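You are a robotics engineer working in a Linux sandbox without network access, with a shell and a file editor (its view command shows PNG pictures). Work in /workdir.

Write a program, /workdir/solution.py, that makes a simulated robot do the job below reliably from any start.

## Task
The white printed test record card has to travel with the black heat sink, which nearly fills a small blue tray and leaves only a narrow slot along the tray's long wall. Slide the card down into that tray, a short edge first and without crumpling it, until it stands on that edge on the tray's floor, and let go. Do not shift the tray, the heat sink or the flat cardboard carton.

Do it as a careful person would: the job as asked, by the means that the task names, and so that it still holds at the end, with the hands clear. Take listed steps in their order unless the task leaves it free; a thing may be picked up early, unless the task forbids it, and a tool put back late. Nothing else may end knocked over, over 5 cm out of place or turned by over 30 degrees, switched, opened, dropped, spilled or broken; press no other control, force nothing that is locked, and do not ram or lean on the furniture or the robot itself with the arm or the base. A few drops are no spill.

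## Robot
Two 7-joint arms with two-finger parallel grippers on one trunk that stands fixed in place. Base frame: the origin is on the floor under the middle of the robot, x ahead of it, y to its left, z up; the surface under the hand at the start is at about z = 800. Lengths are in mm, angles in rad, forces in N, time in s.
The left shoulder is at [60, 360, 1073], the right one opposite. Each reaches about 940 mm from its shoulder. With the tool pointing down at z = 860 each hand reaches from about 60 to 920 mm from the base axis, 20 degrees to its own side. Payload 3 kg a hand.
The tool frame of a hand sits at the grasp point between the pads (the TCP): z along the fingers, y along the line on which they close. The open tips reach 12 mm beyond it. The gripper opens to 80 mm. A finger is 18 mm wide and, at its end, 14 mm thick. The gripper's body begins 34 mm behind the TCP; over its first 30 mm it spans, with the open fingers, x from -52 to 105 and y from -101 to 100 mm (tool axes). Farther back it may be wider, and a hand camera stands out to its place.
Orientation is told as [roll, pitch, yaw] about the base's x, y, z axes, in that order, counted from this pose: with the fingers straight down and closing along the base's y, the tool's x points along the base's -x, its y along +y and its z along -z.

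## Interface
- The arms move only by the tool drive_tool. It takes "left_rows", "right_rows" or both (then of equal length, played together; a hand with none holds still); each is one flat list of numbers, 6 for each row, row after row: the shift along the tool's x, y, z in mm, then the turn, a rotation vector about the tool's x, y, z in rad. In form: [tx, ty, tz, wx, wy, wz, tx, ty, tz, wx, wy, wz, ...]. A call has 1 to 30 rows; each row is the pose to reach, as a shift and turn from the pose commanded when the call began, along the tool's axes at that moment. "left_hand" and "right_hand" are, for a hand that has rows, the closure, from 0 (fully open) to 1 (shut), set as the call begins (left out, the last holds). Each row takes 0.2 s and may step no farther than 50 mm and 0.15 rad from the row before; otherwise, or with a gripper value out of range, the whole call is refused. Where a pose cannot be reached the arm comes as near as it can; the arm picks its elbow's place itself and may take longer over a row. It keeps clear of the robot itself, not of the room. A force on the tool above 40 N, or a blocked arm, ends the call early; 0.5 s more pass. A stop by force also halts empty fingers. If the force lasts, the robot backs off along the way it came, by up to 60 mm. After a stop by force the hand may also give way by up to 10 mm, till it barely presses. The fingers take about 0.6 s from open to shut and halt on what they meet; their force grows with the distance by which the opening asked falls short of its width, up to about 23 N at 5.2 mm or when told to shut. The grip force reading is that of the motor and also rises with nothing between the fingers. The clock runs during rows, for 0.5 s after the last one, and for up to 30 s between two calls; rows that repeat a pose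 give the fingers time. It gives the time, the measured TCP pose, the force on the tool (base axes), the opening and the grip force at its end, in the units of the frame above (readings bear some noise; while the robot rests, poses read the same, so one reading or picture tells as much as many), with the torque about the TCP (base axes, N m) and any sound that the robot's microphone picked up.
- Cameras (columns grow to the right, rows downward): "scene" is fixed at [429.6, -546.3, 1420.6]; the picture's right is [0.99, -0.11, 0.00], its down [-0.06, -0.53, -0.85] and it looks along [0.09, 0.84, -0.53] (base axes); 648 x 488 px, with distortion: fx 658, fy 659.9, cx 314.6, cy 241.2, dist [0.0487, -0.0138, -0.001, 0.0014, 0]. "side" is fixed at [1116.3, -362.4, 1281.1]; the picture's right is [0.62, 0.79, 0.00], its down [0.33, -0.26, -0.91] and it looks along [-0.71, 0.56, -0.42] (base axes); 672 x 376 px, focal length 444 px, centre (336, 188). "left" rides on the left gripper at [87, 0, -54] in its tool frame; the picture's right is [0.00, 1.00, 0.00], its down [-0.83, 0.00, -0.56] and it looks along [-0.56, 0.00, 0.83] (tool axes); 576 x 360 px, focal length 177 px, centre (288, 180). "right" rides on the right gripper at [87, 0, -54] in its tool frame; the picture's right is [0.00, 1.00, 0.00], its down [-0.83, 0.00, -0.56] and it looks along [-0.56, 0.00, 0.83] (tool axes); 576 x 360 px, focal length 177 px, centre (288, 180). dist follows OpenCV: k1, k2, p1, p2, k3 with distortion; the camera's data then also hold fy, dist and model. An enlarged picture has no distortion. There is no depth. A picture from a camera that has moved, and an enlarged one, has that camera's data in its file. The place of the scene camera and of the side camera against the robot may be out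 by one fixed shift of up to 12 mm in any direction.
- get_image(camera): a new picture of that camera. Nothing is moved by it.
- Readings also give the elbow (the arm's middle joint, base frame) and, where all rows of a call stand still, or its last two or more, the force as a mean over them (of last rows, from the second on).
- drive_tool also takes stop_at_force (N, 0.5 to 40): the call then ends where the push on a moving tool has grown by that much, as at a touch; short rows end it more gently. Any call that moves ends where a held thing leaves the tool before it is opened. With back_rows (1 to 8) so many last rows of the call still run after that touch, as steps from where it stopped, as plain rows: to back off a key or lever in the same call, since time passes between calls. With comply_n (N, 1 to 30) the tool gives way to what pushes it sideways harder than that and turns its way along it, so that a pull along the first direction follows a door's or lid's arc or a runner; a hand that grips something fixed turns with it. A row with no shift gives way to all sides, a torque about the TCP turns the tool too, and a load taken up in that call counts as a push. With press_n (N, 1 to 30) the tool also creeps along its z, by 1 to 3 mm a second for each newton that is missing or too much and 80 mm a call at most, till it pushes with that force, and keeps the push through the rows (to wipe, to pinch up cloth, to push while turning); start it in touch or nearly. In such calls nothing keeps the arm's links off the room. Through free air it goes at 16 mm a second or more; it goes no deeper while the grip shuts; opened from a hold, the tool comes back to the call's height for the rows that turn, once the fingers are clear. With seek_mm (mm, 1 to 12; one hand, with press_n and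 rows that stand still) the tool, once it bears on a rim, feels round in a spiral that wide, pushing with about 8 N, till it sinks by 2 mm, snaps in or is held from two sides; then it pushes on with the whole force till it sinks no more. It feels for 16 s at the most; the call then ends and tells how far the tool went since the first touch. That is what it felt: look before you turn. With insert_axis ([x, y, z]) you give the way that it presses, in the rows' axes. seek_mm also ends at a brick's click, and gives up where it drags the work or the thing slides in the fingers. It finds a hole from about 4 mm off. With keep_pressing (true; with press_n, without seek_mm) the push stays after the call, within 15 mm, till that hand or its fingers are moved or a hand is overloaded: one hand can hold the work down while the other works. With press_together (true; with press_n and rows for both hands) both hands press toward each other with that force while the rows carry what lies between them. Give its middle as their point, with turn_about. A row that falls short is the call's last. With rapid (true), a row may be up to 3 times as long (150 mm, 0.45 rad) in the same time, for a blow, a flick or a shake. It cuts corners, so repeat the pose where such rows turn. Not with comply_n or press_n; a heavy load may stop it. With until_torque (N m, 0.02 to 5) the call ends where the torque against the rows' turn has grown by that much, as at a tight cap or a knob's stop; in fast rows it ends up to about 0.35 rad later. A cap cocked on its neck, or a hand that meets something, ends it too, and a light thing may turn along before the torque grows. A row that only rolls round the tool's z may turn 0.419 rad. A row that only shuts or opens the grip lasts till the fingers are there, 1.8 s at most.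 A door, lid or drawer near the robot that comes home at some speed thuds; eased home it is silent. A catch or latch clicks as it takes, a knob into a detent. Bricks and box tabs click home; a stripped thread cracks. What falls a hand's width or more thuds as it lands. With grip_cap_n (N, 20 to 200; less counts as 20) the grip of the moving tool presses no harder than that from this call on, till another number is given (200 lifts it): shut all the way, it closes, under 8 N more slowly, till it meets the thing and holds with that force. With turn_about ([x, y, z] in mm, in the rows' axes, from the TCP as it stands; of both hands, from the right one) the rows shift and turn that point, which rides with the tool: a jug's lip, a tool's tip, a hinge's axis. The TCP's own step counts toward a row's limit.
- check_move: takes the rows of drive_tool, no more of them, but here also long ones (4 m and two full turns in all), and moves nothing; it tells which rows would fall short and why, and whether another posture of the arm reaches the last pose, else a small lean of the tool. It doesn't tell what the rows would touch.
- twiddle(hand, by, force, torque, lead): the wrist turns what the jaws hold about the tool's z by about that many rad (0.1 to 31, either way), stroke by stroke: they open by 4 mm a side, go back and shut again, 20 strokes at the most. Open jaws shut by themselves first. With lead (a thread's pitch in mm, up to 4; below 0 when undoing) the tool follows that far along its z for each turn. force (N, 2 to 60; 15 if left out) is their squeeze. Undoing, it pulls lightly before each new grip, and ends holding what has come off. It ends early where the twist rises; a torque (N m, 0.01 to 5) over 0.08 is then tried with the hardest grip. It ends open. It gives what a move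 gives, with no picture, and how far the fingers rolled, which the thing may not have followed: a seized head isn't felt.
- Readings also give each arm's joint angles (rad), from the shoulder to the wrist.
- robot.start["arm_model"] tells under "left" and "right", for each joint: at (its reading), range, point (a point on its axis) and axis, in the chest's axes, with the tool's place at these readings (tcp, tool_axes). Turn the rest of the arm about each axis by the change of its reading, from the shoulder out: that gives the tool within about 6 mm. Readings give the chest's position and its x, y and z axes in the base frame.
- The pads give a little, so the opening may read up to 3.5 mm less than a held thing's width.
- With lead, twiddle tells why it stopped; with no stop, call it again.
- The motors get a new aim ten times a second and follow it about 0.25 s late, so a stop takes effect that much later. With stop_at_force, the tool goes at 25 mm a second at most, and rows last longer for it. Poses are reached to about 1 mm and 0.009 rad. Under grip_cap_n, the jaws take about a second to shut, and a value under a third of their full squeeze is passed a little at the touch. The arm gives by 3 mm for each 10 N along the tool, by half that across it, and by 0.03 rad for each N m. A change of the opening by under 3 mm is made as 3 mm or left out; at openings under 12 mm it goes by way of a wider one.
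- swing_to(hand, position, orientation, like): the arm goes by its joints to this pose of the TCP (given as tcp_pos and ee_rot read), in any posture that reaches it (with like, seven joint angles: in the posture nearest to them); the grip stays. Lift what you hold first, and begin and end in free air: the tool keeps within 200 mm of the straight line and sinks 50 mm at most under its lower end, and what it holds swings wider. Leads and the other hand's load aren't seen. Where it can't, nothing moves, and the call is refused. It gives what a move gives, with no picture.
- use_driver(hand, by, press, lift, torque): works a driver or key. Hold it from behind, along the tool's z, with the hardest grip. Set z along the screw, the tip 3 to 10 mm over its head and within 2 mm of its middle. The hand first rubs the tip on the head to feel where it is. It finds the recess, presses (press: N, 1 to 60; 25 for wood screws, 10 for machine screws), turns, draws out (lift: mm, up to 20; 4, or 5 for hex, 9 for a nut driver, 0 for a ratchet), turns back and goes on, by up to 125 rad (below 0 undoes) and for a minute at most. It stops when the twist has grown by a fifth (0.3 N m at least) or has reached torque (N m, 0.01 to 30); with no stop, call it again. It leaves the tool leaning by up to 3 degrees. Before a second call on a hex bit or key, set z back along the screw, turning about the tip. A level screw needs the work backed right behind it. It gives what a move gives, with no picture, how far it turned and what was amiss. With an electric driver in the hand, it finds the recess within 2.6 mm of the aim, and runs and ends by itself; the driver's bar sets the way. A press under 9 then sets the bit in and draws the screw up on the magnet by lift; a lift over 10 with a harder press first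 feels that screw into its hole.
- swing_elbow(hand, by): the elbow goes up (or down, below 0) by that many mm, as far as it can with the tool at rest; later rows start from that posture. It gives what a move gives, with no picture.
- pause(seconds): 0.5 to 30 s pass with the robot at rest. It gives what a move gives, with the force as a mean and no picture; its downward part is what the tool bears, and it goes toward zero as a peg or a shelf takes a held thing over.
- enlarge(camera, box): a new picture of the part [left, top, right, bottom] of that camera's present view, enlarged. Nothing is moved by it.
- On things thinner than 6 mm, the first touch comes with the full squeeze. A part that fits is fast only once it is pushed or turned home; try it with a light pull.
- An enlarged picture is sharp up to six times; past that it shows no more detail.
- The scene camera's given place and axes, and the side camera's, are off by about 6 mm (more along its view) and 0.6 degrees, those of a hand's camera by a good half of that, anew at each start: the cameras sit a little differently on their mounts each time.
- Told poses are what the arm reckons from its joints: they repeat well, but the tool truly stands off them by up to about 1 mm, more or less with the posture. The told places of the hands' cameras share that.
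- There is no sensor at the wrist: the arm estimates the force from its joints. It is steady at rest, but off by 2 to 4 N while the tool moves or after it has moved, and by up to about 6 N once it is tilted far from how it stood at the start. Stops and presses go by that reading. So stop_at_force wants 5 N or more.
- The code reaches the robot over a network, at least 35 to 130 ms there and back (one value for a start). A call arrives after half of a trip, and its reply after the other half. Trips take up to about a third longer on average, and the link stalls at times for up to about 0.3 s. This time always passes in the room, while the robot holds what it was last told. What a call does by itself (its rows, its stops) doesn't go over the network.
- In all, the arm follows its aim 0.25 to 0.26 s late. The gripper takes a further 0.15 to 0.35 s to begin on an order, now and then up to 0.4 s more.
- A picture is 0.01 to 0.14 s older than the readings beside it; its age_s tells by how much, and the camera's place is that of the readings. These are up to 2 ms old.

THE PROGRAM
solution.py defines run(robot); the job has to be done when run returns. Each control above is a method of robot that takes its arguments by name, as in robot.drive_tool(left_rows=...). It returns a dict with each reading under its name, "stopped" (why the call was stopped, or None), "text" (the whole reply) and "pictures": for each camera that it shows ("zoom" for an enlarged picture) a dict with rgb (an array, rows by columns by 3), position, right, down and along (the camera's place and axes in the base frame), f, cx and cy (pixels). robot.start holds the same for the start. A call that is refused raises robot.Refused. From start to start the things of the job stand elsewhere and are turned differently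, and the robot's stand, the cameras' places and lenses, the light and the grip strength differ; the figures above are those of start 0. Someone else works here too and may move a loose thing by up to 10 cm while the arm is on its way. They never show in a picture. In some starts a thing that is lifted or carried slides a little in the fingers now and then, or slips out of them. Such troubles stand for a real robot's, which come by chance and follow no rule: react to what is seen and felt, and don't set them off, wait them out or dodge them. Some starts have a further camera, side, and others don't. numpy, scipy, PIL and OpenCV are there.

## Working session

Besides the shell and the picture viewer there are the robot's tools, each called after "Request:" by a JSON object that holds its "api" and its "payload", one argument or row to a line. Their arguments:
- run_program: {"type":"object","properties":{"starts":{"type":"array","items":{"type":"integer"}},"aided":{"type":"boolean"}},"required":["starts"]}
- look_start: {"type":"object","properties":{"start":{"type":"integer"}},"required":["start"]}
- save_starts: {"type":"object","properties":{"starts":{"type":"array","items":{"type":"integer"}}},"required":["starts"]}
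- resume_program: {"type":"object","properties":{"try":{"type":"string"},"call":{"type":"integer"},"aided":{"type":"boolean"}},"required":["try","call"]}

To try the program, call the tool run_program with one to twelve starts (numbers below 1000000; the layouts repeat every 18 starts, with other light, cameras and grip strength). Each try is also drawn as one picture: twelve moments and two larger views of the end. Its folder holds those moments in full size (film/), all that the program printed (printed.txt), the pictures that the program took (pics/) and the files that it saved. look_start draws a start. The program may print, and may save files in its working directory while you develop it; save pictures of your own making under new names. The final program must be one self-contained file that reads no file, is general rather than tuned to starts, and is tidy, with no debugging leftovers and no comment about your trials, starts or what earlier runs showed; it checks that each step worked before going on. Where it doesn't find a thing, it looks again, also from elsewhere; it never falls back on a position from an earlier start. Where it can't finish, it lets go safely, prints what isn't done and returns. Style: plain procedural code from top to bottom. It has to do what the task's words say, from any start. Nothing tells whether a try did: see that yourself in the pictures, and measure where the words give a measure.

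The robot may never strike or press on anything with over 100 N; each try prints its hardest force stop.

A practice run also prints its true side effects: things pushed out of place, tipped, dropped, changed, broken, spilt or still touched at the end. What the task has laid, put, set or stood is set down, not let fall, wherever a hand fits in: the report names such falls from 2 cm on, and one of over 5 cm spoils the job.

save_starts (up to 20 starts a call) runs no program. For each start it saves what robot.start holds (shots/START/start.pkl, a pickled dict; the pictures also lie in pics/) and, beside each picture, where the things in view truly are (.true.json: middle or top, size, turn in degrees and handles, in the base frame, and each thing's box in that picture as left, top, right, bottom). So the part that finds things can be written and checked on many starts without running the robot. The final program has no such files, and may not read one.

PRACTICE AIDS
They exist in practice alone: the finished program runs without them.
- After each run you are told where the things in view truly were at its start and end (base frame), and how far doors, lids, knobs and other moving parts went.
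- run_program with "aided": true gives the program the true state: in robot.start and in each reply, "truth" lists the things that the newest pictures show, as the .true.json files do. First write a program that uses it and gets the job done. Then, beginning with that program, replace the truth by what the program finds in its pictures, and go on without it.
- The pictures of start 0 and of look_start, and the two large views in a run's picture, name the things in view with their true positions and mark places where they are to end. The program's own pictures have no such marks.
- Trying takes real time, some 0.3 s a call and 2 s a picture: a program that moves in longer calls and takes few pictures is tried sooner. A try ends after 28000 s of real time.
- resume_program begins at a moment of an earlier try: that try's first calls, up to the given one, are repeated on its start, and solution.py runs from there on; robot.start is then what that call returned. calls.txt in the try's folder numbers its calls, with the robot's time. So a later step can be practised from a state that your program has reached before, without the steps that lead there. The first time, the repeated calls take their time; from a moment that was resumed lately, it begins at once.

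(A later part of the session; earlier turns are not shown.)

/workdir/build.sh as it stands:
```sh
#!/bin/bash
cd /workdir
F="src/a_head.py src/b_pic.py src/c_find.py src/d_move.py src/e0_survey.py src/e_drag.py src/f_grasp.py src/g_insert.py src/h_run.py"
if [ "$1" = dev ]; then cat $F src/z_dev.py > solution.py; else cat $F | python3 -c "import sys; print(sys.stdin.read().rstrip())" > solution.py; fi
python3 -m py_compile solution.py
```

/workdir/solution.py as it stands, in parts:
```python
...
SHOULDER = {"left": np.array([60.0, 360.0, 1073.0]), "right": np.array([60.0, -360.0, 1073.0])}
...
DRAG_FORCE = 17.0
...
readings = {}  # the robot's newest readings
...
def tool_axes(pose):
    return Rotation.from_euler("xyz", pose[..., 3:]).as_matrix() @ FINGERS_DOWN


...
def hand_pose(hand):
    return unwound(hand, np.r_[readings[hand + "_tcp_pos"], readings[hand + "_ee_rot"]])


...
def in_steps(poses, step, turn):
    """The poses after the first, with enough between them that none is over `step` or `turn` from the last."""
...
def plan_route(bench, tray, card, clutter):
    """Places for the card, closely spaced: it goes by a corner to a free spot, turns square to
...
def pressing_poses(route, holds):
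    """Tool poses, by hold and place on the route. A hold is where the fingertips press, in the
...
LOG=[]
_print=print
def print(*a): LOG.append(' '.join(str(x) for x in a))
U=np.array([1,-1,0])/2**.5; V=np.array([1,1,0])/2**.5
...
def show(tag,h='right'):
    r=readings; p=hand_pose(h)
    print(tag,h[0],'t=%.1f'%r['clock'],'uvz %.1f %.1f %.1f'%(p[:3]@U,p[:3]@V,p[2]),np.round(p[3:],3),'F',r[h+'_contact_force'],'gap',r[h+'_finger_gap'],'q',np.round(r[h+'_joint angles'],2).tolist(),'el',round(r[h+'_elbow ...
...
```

```bash
cd /workdir && cat src/f_grasp.py src/g_insert.py src/h_run.py src/z_dev.py
```

```text
# ---------------------------------------------------------------- taking the card

def holding_pose(bench, card, rise=0.0, lift=0.0, ahead=0.0):
    """The right hand's pose on the card's jutting end, with the card risen by an angle about its
    far edge, and that edge lifted and moved inward."""
    inward = bench["edge"][2] + np.pi / 2 + card_on_bench(bench, card)[2]
    length = CARD[0] - GRIP_DEPTH
    position = card[:2] + (CARD[0] / 2 + ahead - length * np.cos(rise)) * heading(inward)
    return unwound("right", np.r_[position, BENCH_Z + lift + length * np.sin(rise), np.pi / 2 - rise, 0, inward - np.pi / 2])


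def rising_way(bench, card):
    """The poses that stand the card up with its far edge low over the bench."""
    return [holding_pose(bench, card, rise, 25 + 15 * rise, 20 * rise) for rise in np.linspace(0, np.pi / 2, 15)]


def withdraw_from_edge(robot, bench, card):
    """Take the open, level right hand back from the bench's edge and turn it down again above it."""
    way = [holding_pose(bench, card, 0, 0, -55), holding_pose(bench, card, 0, 130, -55), holding_pose(bench, card, 0.8, 120, -55)]
    drive(robot, "right", way, gap=40)


def take_card(robot, bench, card):
    """Pinch the jutting end of the card by its faces. Gives the place that it is taken from, or None."""
    above = holding_pose(bench, card, 0, 90, -55)
    drive(robot, "right", [holding_pose(bench, card, 0.8, 120, -55), raised(above, 40), above], gap=40)
    if not has_arrived("right", above):
        raise Unfinished("the right hand does not get level with the card")
    seen = still_at(robot, "right", card, 3)
    if seen is not None:
        card = (card + seen) / 2
        before, grip = holding_pose(bench, card, 0, 0, -55), holding_pose(bench, card)
        drive(robot, "right", [before], step=30)
        if has_arrived("right", before):
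            drive(robot, "right", [grip], step=10, stop_at_force=9)
        if has_arrived("right", grip):
            drive(robot, "right", [grip], gap=0, rest=5)
            if readings["right_finger_gap"] < 3:
                return card
    withdraw_from_edge(robot, bench, card)
    return None


def carry(robot, waypoints, **options):
    """Move the held card. Tells whether it got there without a stop."""
    stopped = drive(robot, "right", waypoints, **options)
    if stopped and "left the tool" in stopped:
        raise Dropped
    return not stopped


def carry_far(robot, waypoints):
    return carry(robot, kept_in_reach("right", waypoints), step=25)


def lay_back(robot, bench, card):
    """Lay the held card on the bench as it was taken, and let go."""
    way = rising_way(bench, card)[::-1]
    now = hand_pose("right")
    height = max(now[2], BENCH_Z + RIM_HEIGHT + 35 + CARD[0] - GRIP_DEPTH) if now[3] < 0.3 else now[2]
    way = [pose for pose in way if pose[3] >= now[3] - 0.3]
    carry_far(robot, [raised(now, height - now[2]), raised(way[0], max(height - way[0][2], 0))] + way)
    carry(robot, [holding_pose(bench, card, 0, 1)], step=5, stop_at_force=7)
    drive(robot, "right", [hand_pose("right")], gap=40, rest=5)
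    withdraw_from_edge(robot, bench, card)


# ---------------------------------------------------------------- standing the card in the slot

def watch_slot(robot, bench, tray):
    """Put the left hand's camera aslant behind the tray, where it sees the rim and the card's face. Gives its view."""
    target = np.r_[tray[:2] - 30 * heading(tray[2] + np.pi / 2), BENCH_Z + RIM_HEIGHT + 50]
    eye = target + np.r_[300 * heading(bench["edge"][2] + 0.75 * np.pi), 110]
    travel(robot, "left", viewing_pose("left", eye, target), 80)
    return take_picture(robot, "left")


def standing_frame(rim, aside, height, lean):
    """The frame of a card whose foot is `aside` of the rim's middle and `height` over the tray's
    floor, and which leans toward the heat sink. Its y is the one that the right hand can give it."""
    origin, axes = rim
    down = -axes @ [0, np.sin(lean), np.cos(lean)]
    across = axes[:, 0] * np.sign(axes[:2, 0] @ heading(hand_pose("right")[5]))
    foot = origin + axes @ [0, aside, FLOOR_HEIGHT - RIM_HEIGHT + height]
    return foot - CARD[0] / 2 * down, np.stack([down, across, np.cross(down, across)], axis=1)


def held_frame(hold):
    """The card's frame, from its frame in the right tool's axes."""
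    pose = hand_pose("right")
    return pose[:3] + tool_axes(pose) @ hold[0], tool_axes(pose) @ hold[1]


def pose_for(hold, frame):
    """The right hand's pose that gives the held card that frame."""
    axes = frame[1] @ hold[1].T
    return unwound("right", np.r_[frame[0] - axes @ hold[0], Rotation.from_matrix(axes @ FINGERS_DOWN).as_euler("xyz")])


def slot_picture(robot, view, tray, card_frame):
    """A close picture of the tray's rim and of the room that the card is expected in."""
    corners = card_frame[0] + outline(CARD + 50, 500)[0] @ card_frame[1][:, :2].T
    return close_up(robot, "left", view, np.r_[rim_corners(tray, 15), corners])


def see_hold(picture, hold, reach, swing, hidden=0.0):
    """The card's frame in the right tool's axes as the picture has it, or None where it is not in the fingers."""
    frame, support = fit_upright_card(picture, held_frame(hold), reach, swing, hidden)
    pose = hand_pose("right")
    seen = (frame[0] - pose[:3]) @ tool_axes(pose), tool_axes(pose).T @ frame[1]
    return seen if support > 0.45 and abs(seen[0][1]) < 14 else None


def foot_error(frame, goal):
    """How far the corners of the card's lower edge are from where they should be."""
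    corners = np.array([[1, -1, 0], [1, 1, 0]]) * np.r_[CARD / 2, 0]
    return np.linalg.norm(frame[0] - goal[0] + corners @ (frame[1] - goal[1]).T, axis=1).max()


def lower_into_slot(robot, view, tray, sink_face, hold):
    """Line the card up over the slot and lower it till its foot is at the tray's floor.

    Rim and card come from the same camera at rest, so that its errors cancel. Gives "down", or
    what is amiss: "tray" (not where it was), "lost" (the card) or "blocked".
    """
    depth = RIM_HEIGHT - FLOOR_HEIGHT
    entry = (sink_face - TRAY_INSIDE[1] / 2) / 2 - 1
    for _ in range(6):
        picture = slot_picture(robot, view, tray, held_frame(hold))
        rim, hold = fit_tray(picture, tray), see_hold(picture, hold, 45, 0.6)
        if rim is None or hold is None:
            return "tray" if rim is None else "lost"
        goal = standing_frame(rim, entry, depth + 14, 0)
        if foot_error(held_frame(hold), goal) < 3:
            break
        pose = pose_for(hold, goal)
        if not carry(robot, [raised(pose, max(hand_pose("right")[2] - pose[2], 0)), pose], step=10, turn=0.06):
            return "blocked"
    else:
        return "blocked"
    for aside, height, lean in ((entry, 25, 0), (sink_face - 4.5, 7, 0.045), (sink_face - 4.5, 1.5, 0.045)):
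        free = carry(robot, [pose_for(hold, standing_frame(rim, aside, height, lean))], step=5, stop_at_force=6)
        picture = slot_picture(robot, view, tray, held_frame(hold))
        hold = see_hold(picture, hold, 20, 0.2, hidden=depth + 12 - height)
        if hold is None:
            return "lost"
        if foot_error(held_frame(hold), standing_frame(rim, sink_face - 4.5, 1.0, 0.045)) < 3:
            return "down"
        if not free:
            break
    return "blocked"


def let_go(robot, tray):
    """Let the standing card over on to the heat sink by degrees, so that its foot does not skid, and lift the hand off."""
    pose = hand_pose("right")
    over = pose + np.r_[6 * heading(tray[2] + np.pi / 2), 0, 0, 0, 0]
    drive(robot, "right", [pose], gap=12, rest=4)
    drive(robot, "right", [over], step=1.2)
    for gap in (16, 22, 50):
        drive(robot, "right", [over], gap=gap, rest=3)
    drive(robot, "right", [raised(over, 55)], step=15)


def stands_in_slot(robot, view, tray, sink_face):
    """Whether the left camera sees the card stand on the tray's floor, leaning on either side of the slot."""
    picture = slot_picture(robot, view, tray, standing_frame(level_frame(tray, BENCH_Z + RIM_HEIGHT), sink_face, 0, 0))
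    rim = fit_tray(picture, tray)
    if rim is None:
        return False
    wall, depth = -TRAY_INSIDE[1] / 2, RIM_HEIGHT - FLOOR_HEIGHT
    for aside in np.linspace(sink_face - 1, wall + 1, 8):
        for lean in (np.arctan2(sink_face - aside, SINK_HEIGHT - FLOOR_HEIGHT), np.arctan2(wall - aside, depth)):
            expected = standing_frame(rim, aside, 0, lean)
            frame, support = fit_upright_card(picture, expected, 10, 0.025, hidden=depth + 10)
            off = np.abs((frame[0] - expected[0]) @ expected[1])
            if support > 0.7 and off[0] < 4 and off[1] < 11:
                return True
    return False


def carry_into_slot(robot, view, tray, sink_face, way):
    """Stand the held card up along the way, carry it over the slot and lower it. Tells whether it is down."""
    hold = np.array([0, 0, CARD[0] / 2 - GRIP_DEPTH]), np.array([[0.0, -1, 0], [0, 0, -1], [1, 0, 0]])
    rim = level_frame(tray, BENCH_Z + RIM_HEIGHT)
    over = pose_for(hold, standing_frame(rim, sink_face - 9, RIM_HEIGHT - FLOOR_HEIGHT + 28, 0))
    way = way + [raised(way[-1], over[2] - way[-1][2]), over]
    if not carry(robot, way[:1], step=10) or not carry_far(robot, way):
        return False
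    for _ in range(4):
        outcome = lower_into_slot(robot, view, tray, sink_face, hold)
        print("OUTCOME", outcome)
        if outcome != "blocked":
            break
        now = hand_pose("right")
        if not carry_far(robot, [raised(now, over[2] - now[2]), over]):
            break
    return outcome == "down"


def place_card(robot, bench, tray, sink_face, card):
    """Take the card from the bench's edge and stand it in the slot, or else lay it back. Tells whether it stands there."""
    view = watch_slot(robot, bench, tray)
    if fit_tray(close_up(robot, "left", view, rim_corners(tray, 25)), tray) is None:
        return False
    card = take_card(robot, bench, card)
    if card is None:
        return False
    try:
        if carry_into_slot(robot, view, tray, sink_face, rising_way(bench, card)):
            let_go(robot, tray)
        else:
            lay_back(robot, bench, card)
    except Dropped:
        print("The card has slipped out of the fingers.")
        drive(robot, "right", [raised(hand_pose("right"), 55)], step=15)
    return stands_in_slot(robot, view, tray, sink_face)


def run(robot):
    readings.update(robot.start)
    try:
        bench, tray, guess = survey(robot)
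        for _ in range(4):
            tray, sink_face = measure_tray(robot, bench, tray)
            travel(robot, "left", PARKED["left"])
            bench, card = bring_card_to_edge(robot, bench, tray, guess)
            if place_card(robot, bench, tray, sink_face, card):
                print("The card stands in the slot.")
                break
            guess = card[:2]
        else:
            print("Not done: the card does not stand in the slot.")
    except (Unfinished, robot.Refused) as trouble:
        print("Not done:", trouble)
    for hand in ("left", "right"):
        travel(robot, hand, PARKED[hand])


LOG=[]
_print=print
def print(*a): LOG.append(' '.join(str(x) for x in a))
U=np.array([1,-1,0])/2**.5; V=np.array([1,1,0])/2**.5
def tr(name,r):
    for t in r.get('truth',[]):
        if t['name']==name: return t
def show(tag,h='right'):
    r=readings; p=hand_pose(h)
    print(tag,h[0],'t=%.1f'%r['clock'],'uvz %.1f %.1f %.1f'%(p[:3]@U,p[:3]@V,p[2]),np.round(p[3:],3),'F',r[h+'_contact_force'],'gap',r[h+'_finger_gap'],'q',np.round(r[h+'_joint angles'],2).tolist(),'el',round(r[h+'_elbow'][2]),(r['stopped'] or '')[:200])
_drive=drive
def drive(robot,hand,waypoints,**kw):
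    r=_drive(robot,hand,waypoints,**kw)
    e=hand_pose(hand)-waypoints[-1]
    show('  drive e%.1f/%.3f'%(np.linalg.norm(e[:3]),np.abs(e[3:]).max()),hand)
    extra=[l for l in readings['text'].split('\n') if not l.startswith(('left_','right_','chest','clock','right joints','left joints','stopped','hardest','stops so'))]
    if extra: print('     TEXT',extra)
    return r
class Spy:
    def __init__(s,r): s.r=r; s.last=r.start; s.n=0; s.tray=None
    def __getattr__(s,k):
        f=getattr(s.r,k)
        if k not in ('get_image','enlarge'): return f
        def g(**kw):
            o=f(**kw); s.last=o; c=tr('test record card',o)
            t=tr('small blue tray',o)
            if t and s.tray is not None and np.linalg.norm(np.array(t['centre'])-s.tray)>0.9: print('    TRAYMOVED',t['centre'],s.tray)
            if t: s.tray=np.array(t['centre'])
            if c: print('    [%s %s] true card uvz %.0f %.0f %.0f yaw %.0f tilt %.0f z %s'%(k,kw['camera'],np.array(c['centre'])@U,np.array(c['centre'])@V,c['centre'][2],c['yaw'],c['tilt'],c['foot_top_z']))
            return o
        return g
_fl=fit_lying_card
def fit_lying_card(p,g,sides=3):
    c=_fl(p,g,sides); print('    lying card',None if c is None else 'uv %.1f %.1f yaw %.1f'%(c[:2]@U[:2],c[:2]@V[:2],np.degrees(c[2]))); return c
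_re=refine_edge
def refine_edge(p,b,a):
    n=_re(p,b,a); print('    edge v %.1f ang %.2f'%(from_bench(n,[a,0])@V[:2],np.degrees(n['edge'][2])),'KEPT' if n is b else ''); return n
_pd=plan_drag
def plan_drag(b,t,r,tall,sh):
    o=_pd(b,t,r,tall,sh); print('    drag',o[0],o[1],np.round(o[2],2),o[3],len(r),'tall',len(tall)); return o
_fc=find_clutter
def find_clutter(*a):
    o=_fc(*a); print('    clutter',len(o[0]),len(o[1]),[(int(p@U[:2]),int(p@V[:2])) for p in o[0][::max(1,len(o[0])//6)]]); return o
uvz=lambda p: '%.1f %.1f %.1f'%(p@U,p@V,p[2])
_ft=fit_tray
def fit_tray(p,g):
    f=_ft(p,g); print('    tray',None if f is None else uvz(f[0])+' yaw %.2f'%np.degrees(frame_place(f)[2])); return f
_fs=fit_sink
def fit_sink(p,g):
    f=_fs(p,g); print('    sink',f); return f
_fu=fit_upright_card
def fit_upright_card(p,g,reach,swing,hidden=0.0):
    f,s=_fu(p,g,reach,swing,hidden)
    if swing>0.03 or s>0.6: print('    upright',uvz(f[0]),'rot %.1f lean %.1f'%(np.degrees(f[1][:,0]@U),-np.degrees(np.arcsin(f[1][:,0]@V))),'support %.2f'%s)
    return f,s
_sb=spot_bench
def spot_bench(p):
    b=_sb(p); print('    bench',b and ('%.1f %.2f'%(b['edge'][:2]@V[:2],np.degrees(b['edge'][2])),b['left'],b['right'])); return b
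_run=run
def run(robot):
    t=tr('small blue tray',robot.start)
    if t: print('true tray',uvz(np.array(t['centre'])))
    try: _run(Spy(robot))
    except Exception:
        import traceback; LOG.append('Not done '+traceback.format_exc()); _print(LOG[-1])
    open('log.txt','w').write('\n'.join(LOG)); _print('\n'.join(l[:70]+l[175:260] for l in LOG if any(k in l for k in ('OUTCOME','Not done','stands in','TRAYMOVED','TEXT','None','slipped','limit','left the tool','blocked')))[-1200:])
```

```bash
cd /workdir && cat src/c_find.py
```

```text
# ---------------------------------------------------------------- finding the things

def spot_bench(pictures):
    """The bench's front edge as a place whose angle points along it to the right, and the
    distances from there to the bench's left (below zero) and right end.

    The top is much brighter than the floor. Its front edge is the longest such step that has the
    right shoulder on its dark side; the ends are sought square to it.
    """
    shoulder = SHOULDER["right"][:2]
    points = grid(750, 750, 4.0) + [640, 510]
    steps = []
    for picture in pictures:
        colours, free = sample(picture, level_frame([*shoulder, 0], BENCH_Z), points)
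        light = np.log(whiteness(colours) + 20)
        slope = gradients(light, 1.0)
        strength = np.linalg.norm(slope, axis=-1)
        broad = np.sum(gradients(light, 6.0) * slope, axis=-1) / (strength + 1e-6)
        edge = shrink(free, 3) & (strength > 0.07) & (broad > 0.02) & (blueness(colours) < 25)
        steps.append((points[edge], slope[edge]))

    def longest_edge(views, angle, low, high):
        """The weight and offset of the strongest straight edge that brightens toward the angle."""
        places, slopes = (np.concatenate(part) for part in zip(*views))
        rise = slopes @ heading(angle)
        square = rise > 0.94 * np.linalg.norm(slopes, axis=1)
        offsets = np.arange(low, high, 2.0)
        votes = np.histogram(places[square] @ heading(angle), offsets, weights=rise[square])[0]
        votes = cv2.GaussianBlur(votes.astype(np.float32)[None], (0, 0), 1.5)[0]
        return votes.max(), offsets[votes.argmax()] + 1

    inward = max(np.radians(np.arange(-20, 100, 0.25)),
                 key=lambda angle: sum(longest_edge([view], angle, 300, 850)[0] for view in steps))
    front = longest_edge(steps, inward, 300, 850)
    left = longest_edge(steps, inward - np.pi / 2, -900, 0)
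    right = longest_edge(steps, inward + np.pi / 2, -1000, -200)
    if front[0] < 5:
        return None
    return dict(edge=np.r_[shoulder + front[1] * heading(inward), inward - np.pi / 2],
                left=left[1] if left[0] > 2 else -900.0, right=-right[1] if right[0] > 2 else 1000.0)


def on_bench(bench, points):
    """Level points as distances along the bench's front edge and inward from it."""
    return turned(points - bench["edge"][:2], -bench["edge"][2])


def from_bench(bench, points):
    return turned(np.asarray(points, float), bench["edge"][2]) + bench["edge"][:2]


def refine_edge(picture, bench, along):
    """The bench with its front edge trued up on a close picture of the stretch about `along`."""
    points = np.stack([np.arange(-220.0, 221, 5), np.zeros(89)], axis=1)
    normals = np.tile([0.0, 1.0], (len(points), 1))
    frame = level_frame([*from_bench(bench, [along, 0]), bench["edge"][2]], BENCH_Z)
    frame, found = fit_edges(picture, frame, points, normals, whiteness, (14, 4))
    place = frame_place(frame)
    if found.sum() < 30 or abs(wrap(place[2] - bench["edge"][2])) > 0.07:
        return bench
    return dict(bench, edge=np.r_[place[:2] - along * heading(place[2]), place[2]])


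def spot_tray(picture, centre, reach):
    """The score and place of the best match for a blue rim round a dark grey middle."""
    step = 4.0
    points = grid(reach, reach, step)
    colours, free = sample(picture, level_frame([*centre, 0], BENCH_Z + RIM_HEIGHT), points)
    blue = free & (blueness(colours) > 20 + 0.2 * colours[..., 2])
    dark = free & ~blue & (colours.max(axis=-1) < 150)
    rim = outline((TRAY + TRAY_INSIDE) / 2, step)[0]
    around = outline(TRAY + 20, step)[0]
    middle = grid(*(SINK / 2 - 8), step).reshape(-1, 2)
    best = 0.0, None
    for angle in np.radians(np.arange(-90, 90, 5)):
        score = (average_over(blue, rim, angle, step) ** 2 * average_over(dark, middle, angle, step)
                 * (1 - 0.5 * average_over(blue, around, angle, step)))
        cell = np.unravel_index(score.argmax(), score.shape)
        if score[cell] > best[0]:
            best = score[cell], np.r_[points[cell] + centre, angle]
    return best


def fit_tray(picture, guess):
    """The frame of the tray's rim as this picture has it, or None where it is not near the guess."""
    outer, inner = outline(TRAY, 3.0, inset=3), outline(TRAY_INSIDE, 3.0, inset=11)
    points, normals = np.r_[outer[0], inner[0]], np.r_[outer[1], -inner[1]]
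    frame = level_frame(guess, BENCH_Z + RIM_HEIGHT)
    frame = match_edges(picture, frame, points, normals, bright_blue, 25, np.radians(np.arange(-6, 7, 1.5)))
    frame, found = fit_edges(picture, frame, points, normals, bright_blue, (3, 2, 1.5), free_depth=True)
    support = side_support(normals, found)
    if support.min() < 0.15 or support.mean() < 0.45 or abs(frame[0][2] - BENCH_Z - RIM_HEIGHT) > DEPTH_DOUBT:
        return None
    return frame


def fit_sink(picture, rim):
    """How far the heat sink's middle lies beside the middle of the tray's rim, or None."""
    points, normals = outline(SINK - 1, 3.0, inset=3)
    frame = moved_frame(rim, [0, 0, SINK_HEIGHT - RIM_HEIGHT], 0)
    frame = match_edges(picture, frame, points, normals, greyness, 12, [0.0])
    frame, found = fit_edges(picture, frame, points, normals, greyness, (3, 2))
    aside = (frame[0] - rim[0]) @ rim[1][:, 1]
    return aside if found.mean() > 0.4 and 2 < abs(aside) < 10.5 else None


def fit_upright_card(picture, guess, reach, swing, hidden=0.0):
    """The frame (x down its length) of an upright card as this picture has it, and the share of
    its edges that is found. Its lowest `hidden` mm are inside the tray."""
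    points, normals = outline(CARD, 3.0, inset=3)
    shown = points[:, 0] <= CARD[0] / 2 - hidden
    points, normals = points[shown], normals[shown]
    frame = match_edges(picture, guess, points, normals, whiteness, reach, np.arange(-swing, swing + 0.01, 0.025))
    frame, found = fit_edges(picture, frame, points, normals, whiteness, (3, 2, 1.5), free_depth=not hidden)
    ends, sides = (side_support(normals, found)[first::2] for first in (0, 1))
    return frame, found.mean() * (ends.max() > 0.25) * (sides.max() > 0.5)


def spot_card(picture, centre, reach):
    """The score and place of the best match for a pale, sharp-edged card lying on the bench."""
    step = 3.0
    points = grid(reach, reach, step)
    colours, free = sample(picture, level_frame([*centre, 0], BENCH_Z), points)
    white = whiteness(colours)
    pale = ~free | ((white > 0.7 * colours.max(axis=-1)) & (white > 110))
    slope = (gradients(white, 0.8) - gradients(white, 3.0)) * shrink(free, 2)[..., None]
    border, normals = outline(CARD, step, inset=4)
    face = grid(*(CARD / 2 - 6), 2 * step).reshape(-1, 2)
    best = 0.0, None
    for angle in np.radians(np.arange(-90, 90, 4)):
        sides = []
        for turn in np.arange(4) * np.pi / 2:
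            rise = slope @ heading(angle + turn) - 0.5 * np.abs(slope @ heading(angle + turn + np.pi / 2))
            side = border[normals @ heading(turn) > 0.5]
            sides.append(average_over(np.tanh(np.maximum(rise, 0) / 3), side, angle, step))
        score = np.tensordot([0.25, 0.375, 0.25, 0.125], np.sort(sides, axis=0), 1)
        score *= average_over(pale, face, angle, step) ** 2
        cell = np.unravel_index(score.argmax(), score.shape)
        if score[cell] > best[0]:
            best = score[cell], np.r_[points[cell] + centre, angle]
    return best


def fit_lying_card(picture, guess, sides=3):
    """The exact place of a card that lies near the guess, or None where fewer of its sides are there."""
    points, normals = outline(CARD, 4.0, inset=4)
    frame = level_frame(guess, BENCH_Z)
    frame, found = fit_edges(picture, frame, points, normals, whiteness, (10, 4), free_depth=sides > 1)
    support = side_support(normals, found)
    cornered = sides == 1 or min(support[0::2].max(), support[1::2].max(), np.sort(support)[-sides]) > 0.25
    if not cornered or support.sum() < 0.3 + 0.45 * sides or abs(frame[0][2] - BENCH_Z) > DEPTH_DOUBT:
        return None
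    return frame_place(frame)


def find_clutter(picture, bench, tray, card):
    """Level points at which something other than card, tray and carton breaks the smooth bench top."""
    step = 2.0
    points = grid(450, 450, step) + card[:2]
    colours, free = sample(picture, level_frame([0, 0, 0], BENCH_Z), points)
    light = np.log(cv2.GaussianBlur(whiteness(colours), (0, 0), 0.8) + 20)
    dent = cv2.morphologyEx(light, cv2.MORPH_BLACKHAT, np.ones((7, 7), np.uint8))
    stack = np.array([[*(tray[:2] + corner), z] for size, z in ((CARTON, 0), (CARTON, FLOOR_HEIGHT), (TRAY, RIM_HEIGHT))
                      for corner in turned(outline(size + 30, 500)[0], tray[2])]) + [0, 0, BENCH_Z]
    eye = picture["position"]
    cast = eye[:2] + (stack[:, :2] - eye[:2]) * (eye[2] - BENCH_Z) / (eye[2] - stack[:, 2:])
    hidden = np.zeros(free.shape, np.uint8)
    cv2.fillConvexPoly(hidden, cv2.convexHull(((cast - points[0, 0]) / step).astype(np.int32)), 1)
    open_top = shrink(free, 4) & (hidden == 0) & (box_distance(points, card, CARD) > 6) & (bench_margin(bench, points) > 20)
    low, tall = open_top & (dent > 0.22), open_top & (blueness(colours) > 45)
    return [np.unique(np.rint(points[mask] / 10), axis=0) * 10 for mask in (low | tall, tall)]


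def bench_margin(bench, points):
    """How far level points lie inside the bench's front edge and ends."""
    along, inward = np.moveaxis(on_bench(bench, points), -1, 0)
    return np.minimum(inward, np.minimum(along - bench["left"], bench["right"] - along))
```

```bash
cd /workdir && cat lib.py | head -40; cat ed.py; cat > exp_drag.py <<'E'

def run(robot):
    readings.update(robot.start)
    U2,V2=U[:2],V[:2]
    bench=dict(edge=np.r_[365.8*V2+200*U2,np.radians(-45.13)],left=-399.,right=499.)
    bench['edge'][:2]=SHOULDER['right'][:2]+(365.8-SHOULDER['right'][:2]@V2)*V2
    tray=np.r_[263.8*U2+481.5*V2,np.radians(-45.14)]
    card=np.r_[703.5*U2+438.4*V2,np.radians(-43.3)]
    route=plan_route(bench,tray,card,np.zeros((0,2)))
    hold=np.array([18,0,0.028-card[2],0])
    poses=pressing_poses(route[:24],hold[None])[0]
    poses[:,2]=hand_pose('right')[2]
    _print(len(route),np.round(np.c_[poses[:,:3]@U,poses[:,:3]@V,poses[:,5]],2).tolist())
    press = dict(press_n=DRAG_FORCE, insert_axis=(-tool_axes(poses[0])[2]).tolist())
    MODE
    _print('\n'.join(l[:260] for l in LOG))
E
./build.sh dev; cp solution.py base_dev.py
sed 's/MODE/drive(robot,"right",poses[1:],step=14,turn=0.07,**press); _print(readings["text"])/' exp_drag.py >> solution.py
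```

```text
from dev import *
import dev
for n in ['a_head','b_pic','c_find','d_move','e0_survey','e_drag','f_grasp','g_insert']: exec(open('/workdir/src/'+n+'.py').read())
def lp(f):
    p=loadpic(f); p['free']=np.ones(p['rgb'].shape[:2],'u1'); return p
def sub(f,a,b):
    f='src/'+f; s=open(f).read(); assert s.count(a)==1,(f,s.count(a),a); open(f,'w').write(s.replace(a,b))
def func(f,name,new):
    import re
    f='src/'+f; s=open(f).read(); i=s.index('def '+name+'('); m=re.search(r'\n\n\n',s[i:]); j=i+m.start() if m else len(s)
    open(f,'w').write(s[:i]+new.strip('\n')+s[j:])
```

Request:
{"api": "resume_program", "payload": {
  "try": "011_start101",
  "call": 12,
  "aided": true
}}

```text
start 101: the program ran to its end; ended at 31 s after 2 calls; force stops 0; side effects: test card is still touched; picture: runs/012_start101/film.png
truly, at the start (base frame, mm): test record card middle [805.0, -185.0, 800.0], turned 137.0 degrees; small box top [526.0, 157.0, 862.0], turned -45.0 degrees; heat sink middle [531.0, 162.0, 885.0], turned -45.0 degrees; small blue tray middle [526.0, 157.0, 885.0], turned -45.0 degrees; flat carton middle [524.0, 155.0, 829.0], turned -45.0 degrees
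truly, at the end (base frame, mm): test record card middle [733.0, -139.0, 800.0], turned -137.0 degrees; small box top [526.0, 157.0, 862.0], turned -45.0 degrees; steel pin middle [913.0, 49.0, 804.0], turned -45.0 degrees; flat carton middle [524.0, 155.0, 829.0], turned -45.0 degrees; small blue tray middle [526.0, 157.0, 885.0], turned -45.0 degrees; heat sink middle [531.0, 162.0, 885.0], turned -45.0 degrees
26 [[721.49, 438.93, 0.03], [710.7, 438.77, 0.03], [699.9, 438.6, 0.03], [689.11, 438.43, 0.03], [678.32, 438.26, 0.03], [667.52, 438.09, 0.03], [656.73, 437.92, 0.03], [645.93, 437.75, 0.03], [635.14, 437.58, 0.03], [634.95, 439.71, 0.15], [634.51, 441.79, 0.26], [633.83, 443.81, 0.38], [632.92, 445.73, 0.5], [631.78, 447.53, 0.62], [630.44, 449.19, 0.74], [628.91, 450.67, 0.86], [627.22, 451.97, 0.97], [625.39, 453.05, 1.09], [623.44, 453.91, 1.21], [621.41, 454.54, 1.33], [619.31, 454.92, 1.45], [617.19, 455.05, 1.57], [617.16, 443.81, 1.57], [617.14, 432.56, 1.57]]
clock: 31.1
left_tcp_pos: [398.0, 428.3, 1129.8]
left_ee_rot: [0.0, 0.0, 0.009]
left_contact_force: [-1.1, 0.2, -1.1]
left_wrist_torque: [-0.16, -0.12, -0.19]
left_finger_gap: 80.1
left_gripper_force: 0.2
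left_joint angles: [-0.03, -0.684, -0.138, 2.546, -0.093, 1.278, -0.103]
left_elbow: [-76.9, 367.0, 1369.0]
right_tcp_pos: [744.6, -127.6, 812.2]
right_ee_rot: [0.0, -0.007, 1.562]
right_contact_force: [2.3, 5.6, 17.5]
right_wrist_torque: [-0.06, 0.23, -0.1]
right_finger_gap: 80.1
right_gripper_force: 0.0
right_joint angles: [0.019, 0.918, 0.398, 1.424, -0.403, 0.878, -1.028]
right_elbow: [357.0, -322.2, 1203.9]
right joints allow a turn about the tool's z of: [3.665, -2.793]
chest position: [-0.3, 0.1, 1072.9]
chest axes: [[1.0, 0.0, 0.0003], [0.0, 1.0, -0.0002], [-0.0003, 0.0002, 1.0]]
  drive e3.7/0.007 r t=31.1 uvz 616.7 436.3 812.2 [ 0.    -0.007  1.562] F [2.3, 5.6, 17.5] gap 80.1 q [0.02, 0.92, 0.4, 1.42, -0.4, 0.88, -1.03] el 1204
```

```bash
cd /workdir && cp base_dev.py solution.py && cat >> solution.py <<'E'

def run(robot):
    _print(robot.start['text']); _print([ (k,v) for k,v in robot.start.items() if k not in ('pictures','text','arm_model','truth') and not k.startswith(('left','chest'))])
E
ls runs/011_start101/pics | head; ls runs/011_start101/film
```

```text
000_left.json
000_left.png
000_right.json
000_right.png
000_scene.json
000_scene.png
000_side.json
000_side.png
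003_left.json
003_left.png
00_0s.png
01_14s.png
02_20s.png
03_32s.png
04_38s.png
05_48s.png
06_58s.png
07_69s.png
08_78s.png
09_89s.png
10_95s.png
11_105s.png
```

Request:
{"api": "resume_program", "payload": {
  "try": "011_start101",
  "call": 14,
  "aided": true
}}

```text
start 101: the program ran to its end; ended at 31 s after 0 calls; force stops 1, the hardest at 40 N; side effects: test card is still touched; picture: runs/013_start101/film.png
truly, at the start (base frame, mm): test record card middle [805.0, -185.0, 800.0], turned 137.0 degrees; small box top [526.0, 157.0, 862.0], turned -45.0 degrees; heat sink middle [531.0, 162.0, 885.0], turned -45.0 degrees; small blue tray middle [526.0, 157.0, 885.0], turned -45.0 degrees; flat carton middle [524.0, 155.0, 829.0], turned -45.0 degrees
truly, at the end (base frame, mm): test record card middle [748.0, -129.0, 800.0], turned -137.0 degrees; small box top [526.0, 157.0, 862.0], turned -45.0 degrees; steel pin middle [913.0, 49.0, 804.0], turned -45.0 degrees; flat carton middle [524.0, 155.0, 829.0], turned -45.0 degrees; small blue tray middle [526.0, 157.0, 885.0], turned -45.0 degrees; heat sink middle [531.0, 162.0, 885.0], turned -45.0 degrees
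clock: 30.9
left_tcp_pos: [398.4, 428.1, 1129.7]
left_ee_rot: [0.002, 0.002, 0.009]
left_contact_force: [-0.6, 0.5, -1.7]
left_wrist_torque: [-0.07, -0.02, -0.16]
left_finger_gap: 80.1
left_gripper_force: 0.1
left_joint angles: [-0.03, -0.684, -0.138, 2.546, -0.093, 1.278, -0.103]
left_elbow: [-77.1, 367.1, 1369.1]
right_tcp_pos: [758.9, -119.5, 812.5]
right_ee_rot: [0.002, -0.004, 1.551]
right_contact_force: [-0.4, 0.4, 0.4]
right_wrist_torque: [-0.12, -0.06, -0.03]
right_finger_gap: 80.1
right_gripper_force: 0.1
right_joint angles: [0.049, 0.969, 0.391, 1.321, -0.398, 0.929, -1.026]
right_elbow: [362.1, -314.0, 1188.9]
right joints allow a turn about the tool's z of: [3.491, -2.793]
chest position: [0.0, -0.1, 1073.0]
chest axes: [[1.0, 0.0, 0.0], [0.0, 1.0, 0.0], [0.0, 0.0, 1.0]]
stops so far: 1, the hardest at 40 N
stopped in row 17 (right hand): the force on the tool passed its limit at 40 N (the readings are from after the stop); the commanded pose is now the measured one
[('stopped', 'stopped in row 17 (right hand): the force on the tool passed its limit at 40 N (the readings are from after the stop); the commanded pose is now the measured one'), ('clock', 30.9), ('right_tcp_pos', [758.9, -119.5, 812.5]), ('right_ee_rot', [0.002, -0.004, 1.551]), ('right_contact_force', [-0.4, 0.4, 0.4]), ('right_wrist_torque', [-0.12, -0.06, -0.03]), ('right_finger_gap', 80.1), ('right_gripper_force', 0.1), ('right_joint angles', [0.049, 0.969, 0.391, 1.321, -0.398, 0.929, -1.026]), ('right_elbow', [362.1, -314.0, 1188.9]), ("right joints allow a turn about the tool's z of", [3.491, -2.793]), ('stops so far', '1, the hardest at 40 N'), ('stopped in row 17 (right hand)', 'the force on the tool passed its limit at 40 N (the readings are from after the stop); the commanded pose is now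 the measured one')]
```

```bash
cd /workdir && cp base_dev.py solution.py && python3 - <<'E'
s=open('exp_drag.py').read()
s=s.replace('MODE','''allp=np.array(in_steps(list(poses),14,0.07)); parts=np.array_split(allp,2); print(len(allp),'cur',hand_pose('right'),'should',parts[0][-1])
    begin=parts[0][-1]
    for part in np.array_split(parts[1],7):
        axes = tool_axes(begin)
        rows = np.c_[(part[:, :3] - begin[:3]) @ axes, Rotation.from_matrix(axes.T @ tool_axes(part)).as_rotvec()]
        readings.update(robot.drive_tool(right_rows=rows.ravel().tolist(), **press)); begin=part[-1]
        show('want %.1f %.1f %.2f'%(begin[:3]@U,begin[:3]@V,begin[5])); print(readings['right_wrist_torque'])''')
open('solution.py','a').write(s)
E
```

```text
(no output)
```

Request:
{"api": "resume_program", "payload": {
  "try": "011_start101",
  "call": 13,
  "aided": true
}}

```text
start 101: the program ran to its end; ended at 35 s after 7 calls; force stops 0; side effects: test card is still touched; picture: runs/014_start101/film.png
truly, at the start (base frame, mm): test record card middle [805.0, -185.0, 800.0], turned 137.0 degrees; small box top [526.0, 157.0, 862.0], turned -45.0 degrees; heat sink middle [531.0, 162.0, 885.0], turned -45.0 degrees; small blue tray middle [526.0, 157.0, 885.0], turned -45.0 degrees; flat carton middle [524.0, 155.0, 829.0], turned -45.0 degrees
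truly, at the end (base frame, mm): test record card middle [737.0, -140.0, 800.0], turned -133.0 degrees; small box top [526.0, 157.0, 862.0], turned -45.0 degrees; steel pin middle [913.0, 49.0, 804.0], turned -45.0 degrees; flat carton middle [524.0, 155.0, 829.0], turned -45.0 degrees; small blue tray middle [526.0, 157.0, 885.0], turned -45.0 degrees; heat sink middle [531.0, 162.0, 885.0], turned -45.0 degrees
26 [[721.49, 438.93, 0.03], [710.7, 438.77, 0.03], [699.9, 438.6, 0.03], [689.11, 438.43, 0.03], [678.32, 438.26, 0.03], [667.52, 438.09, 0.03], [656.73, 437.92, 0.03], [645.93, 437.75, 0.03], [635.14, 437.58, 0.03], [634.95, 439.71, 0.15], [634.51, 441.79, 0.26], [633.83, 443.81, 0.38], [632.92, 445.73, 0.5], [631.78, 447.53, 0.62], [630.44, 449.19, 0.74], [628.91, 450.67, 0.86], [627.22, 451.97, 0.97], [625.39, 453.05, 1.09], [623.44, 453.91, 1.21], [621.41, 454.54, 1.33], [619.31, 454.92, 1.45], [617.19, 455.05, 1.57], [617.16, 443.81, 1.57], [617.14, 432.56, 1.57]]
36 cur [ 7.676e+02 -1.311e+02  8.122e+02  2.000e-03 -6.000e-03  6.630e-01] should [ 7.63189546e+02 -1.30283767e+02  8.12200000e+02  0.00000000e+00
  0.00000000e+00  6.19868001e-01]
want 629.7 449.9 0.80 r t=28.1 uvz 632.9 452.7 812.3 [ 0.    -0.007  0.845] F [1.1, -0.8, 17.3] gap 80.1 q [0.12, 0.96, 0.27, 1.3, -0.28, 0.91, -0.39] el 1188 
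[0.12, 0.0, -0.3]
want 627.2 452.0 0.97 r t=29.4 uvz 630.2 454.2 812.0 [ 0.    -0.004  1.023] F [-0.5, 0.5, 15.2] gap 80.1 q [0.11, 0.97, 0.3, 1.29, -0.31, 0.92, -0.55] el 1186 
[0.04, -0.1, -0.28]
want 624.4 453.5 1.15 r t=30.6 uvz 627.1 456.1 812.3 [ 0.    -0.005  1.199] F [0.6, 1.5, 18.4] gap 79.8 q [0.09, 0.98, 0.33, 1.28, -0.34, 0.93, -0.71] el 1184 
[-0.03, -0.01, -0.34]
want 621.4 454.5 1.33 r t=31.8 uvz 624.5 457.1 812.0 [ 0.    -0.003  1.377] F [0.5, 1.3, 16.4] gap 79.8 q [0.08, 0.98, 0.36, 1.28, -0.37, 0.94, -0.87] el 1183 
[-0.1, 0.05, -0.35]
want 619.3 454.9 1.45 r t=32.9 uvz 622.1 457.2 812.2 [ 0.    -0.005  1.494] F [-1.3, -0.5, 17.6] gap 79.8 q [0.06, 0.99, 0.38, 1.29, -0.39, 0.94, -0.98] el 1184 
[0.0, -0.01, -0.2]
want 617.2 455.1 1.57 r t=33.9 uvz 620.4 457.2 812.1 [ 0.    -0.003  1.612] F [-1.7, 2.1, 17.5] gap 79.8 q [0.05, 0.99, 0.4, 1.29, -0.41, 0.94, -1.08] el 1183 
[-0.25, -0.04, -0.29]
want 617.1 432.6 1.57 r t=34.9 uvz 619.7 436.7 812.3 [ 0.    -0.006  1.625] F [4.2, 4.6, 16.5] gap 79.4 q [0.01, 0.93, 0.41, 1.41, -0.41, 0.89, -1.09] el 1202 
[-0.04, 0.24, -0.01]
```

```bash
cd /workdir && ./build.sh && awk 'length>112 {print FILENAME": "FNR": "length}' src/[a-h]*.py; python3 -m pyflakes solution.py 2>&1 | head; python3 - <<'E'
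import re,ast
s=open('solution.py').read()
t=ast.parse(s)
names=[n.name for n in t.body if isinstance(n,(ast.FunctionDef,ast.ClassDef))]
for n in t.body:
    if isinstance(n,ast.Assign):
        for x in ast.walk(n.targets[0]):
            if isinstance(x,ast.Name): names.append(x.id)
print([n for n in names if len(re.findall(r'\b'+n+r'\b',s))<2])
for f in t.body:
    if isinstance(f,ast.FunctionDef):
        st={x.id for x in ast.walk(f) if isinstance(x,ast.Name) and isinstance(x.ctx,ast.Store)}|{a.arg for a in f.args.args}
        ld={x.id for x in ast.walk(f) if isinstance(x,ast.Name) and isinstance(x.ctx,ast.Load)}
        if st-ld-{'_'}: print(f.name,st-ld)
E
grep -n "slipped\|left the tool" -B4 -A6 runs/010_start15/log.txt | cut -c1-330
```

```text
src/b_pic.py: 145: 114
src/c_find.py: 113: 114
src/c_find.py: 163: 120
src/c_find.py: 169: 124
src/d_move.py: 49: 114
src/d_move.py: 67: 114
src/e_drag.py: 42: 139
src/e_drag.py: 79: 113
src/e_drag.py: 83: 114
src/e_drag.py: 124: 113
src/f_grasp.py: 9: 125
src/f_grasp.py: 14: 113
src/f_grasp.py: 19: 130
src/g_insert.py: 4: 119
src/g_insert.py: 30: 120
src/g_insert.py: 40: 114
src/g_insert.py: 88: 123
src/g_insert.py: 100: 119
src/g_insert.py: 106: 113
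src/g_insert.py: 135: 123
python3.13: No module named pyflakes
['run']
52-  drive e0.9/0.003 r t=50.0 uvz 530.4 285.3 799.4 [ 1.568 -0.002 -0.777] F [-3.4, -3.0, -0.6] gap 40.1 q [-0.53, 0.82, 0.55, 2.35, 2.24, 1.22, -1.77] el 1236 
53-  drive e1.2/0.007 r t=52.8 uvz 529.8 341.2 801.2 [ 1.569  0.007 -0.776] F [-1.8, -2.3, -1.0] gap 40.1 q [-0.44, 0.88, 0.58, 2.21, 2.31, 1.15, -1.75] el 1222 
54-  drive e0.4/0.003 r t=54.6 uvz 529.8 341.2 799.7 [ 1.573 -0.003 -0.777] F [-2.8, -0.6, -2.0] gap 0.0 q [-0.44, 0.88, 0.58, 2.2, 2.31, 1.16, -1.76] el 1220 
55-  drive e0.4/0.007 r t=55.7 uvz 529.8 340.8 824.7 [ 1.564  0.    -0.786] F [-2.2, 0.7, -2.2] gap 0.0 q [-0.46, 0.81, 0.61, 2.25, 2.35, 1.13, -1.74] el 1243 
56:  drive e363.3/0.015 r t=61.4 uvz 528.4 501.3 1064.5 [ 0.01   0.002 -0.771] F [-0.9, 0.0, -0.5] gap 0.0 q [0.72, 0.74, -0.43, 1.04, 0.3, 1.4, 1.12] el 1255 stopped in row 21 (right hand): the held thing left the tool; the commanded pose is now the measured one
57-  drive e0.8/0.006 r t=66.4 uvz 529.3 341.3 824.7 [ 1.565 -0.004 -0.78 ] F [-2.3, -0.7, -2.6] gap 0.0 q [0.07, 0.66, 0.13, 2.29, 2.51, 1.36, -1.52] el 1273 
58-  drive e0.6/0.003 r t=67.9 uvz 530.0 341.2 801.6 [ 1.574  0.    -0.778] F [-3.3, -1.1, 0.3] gap 0.0 q [0.07, 0.73, 0.12, 2.25, 2.5, 1.4, -1.54] el 1253 
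59-  drive e0.1/0.000 r t=70.1 uvz 529.9 341.1 801.5 [ 1.574  0.    -0.778] F [-3.1, -1.1, 0.2] gap 40.1 q [0.07, 0.73, 0.12, 2.25, 2.5, 1.4, -1.54] el 1253 
60-  drive e1.8/0.007 r t=73.1 uvz 531.5 324.6 1012.8 [ 0.771  0.007 -0.777] F [-2.2, 0.0, -1.2] gap 40.1 q [0.18, 0.05, 0.25, 2.32, 1.41, 0.25, -0.1] el 1385 
61-    [enlarge left] true card uvz 561 579 800 yaw -135 tilt 180 z [800.0, 800.0]
62-    tray 168.1 481.1 911.8 yaw -45.13
```

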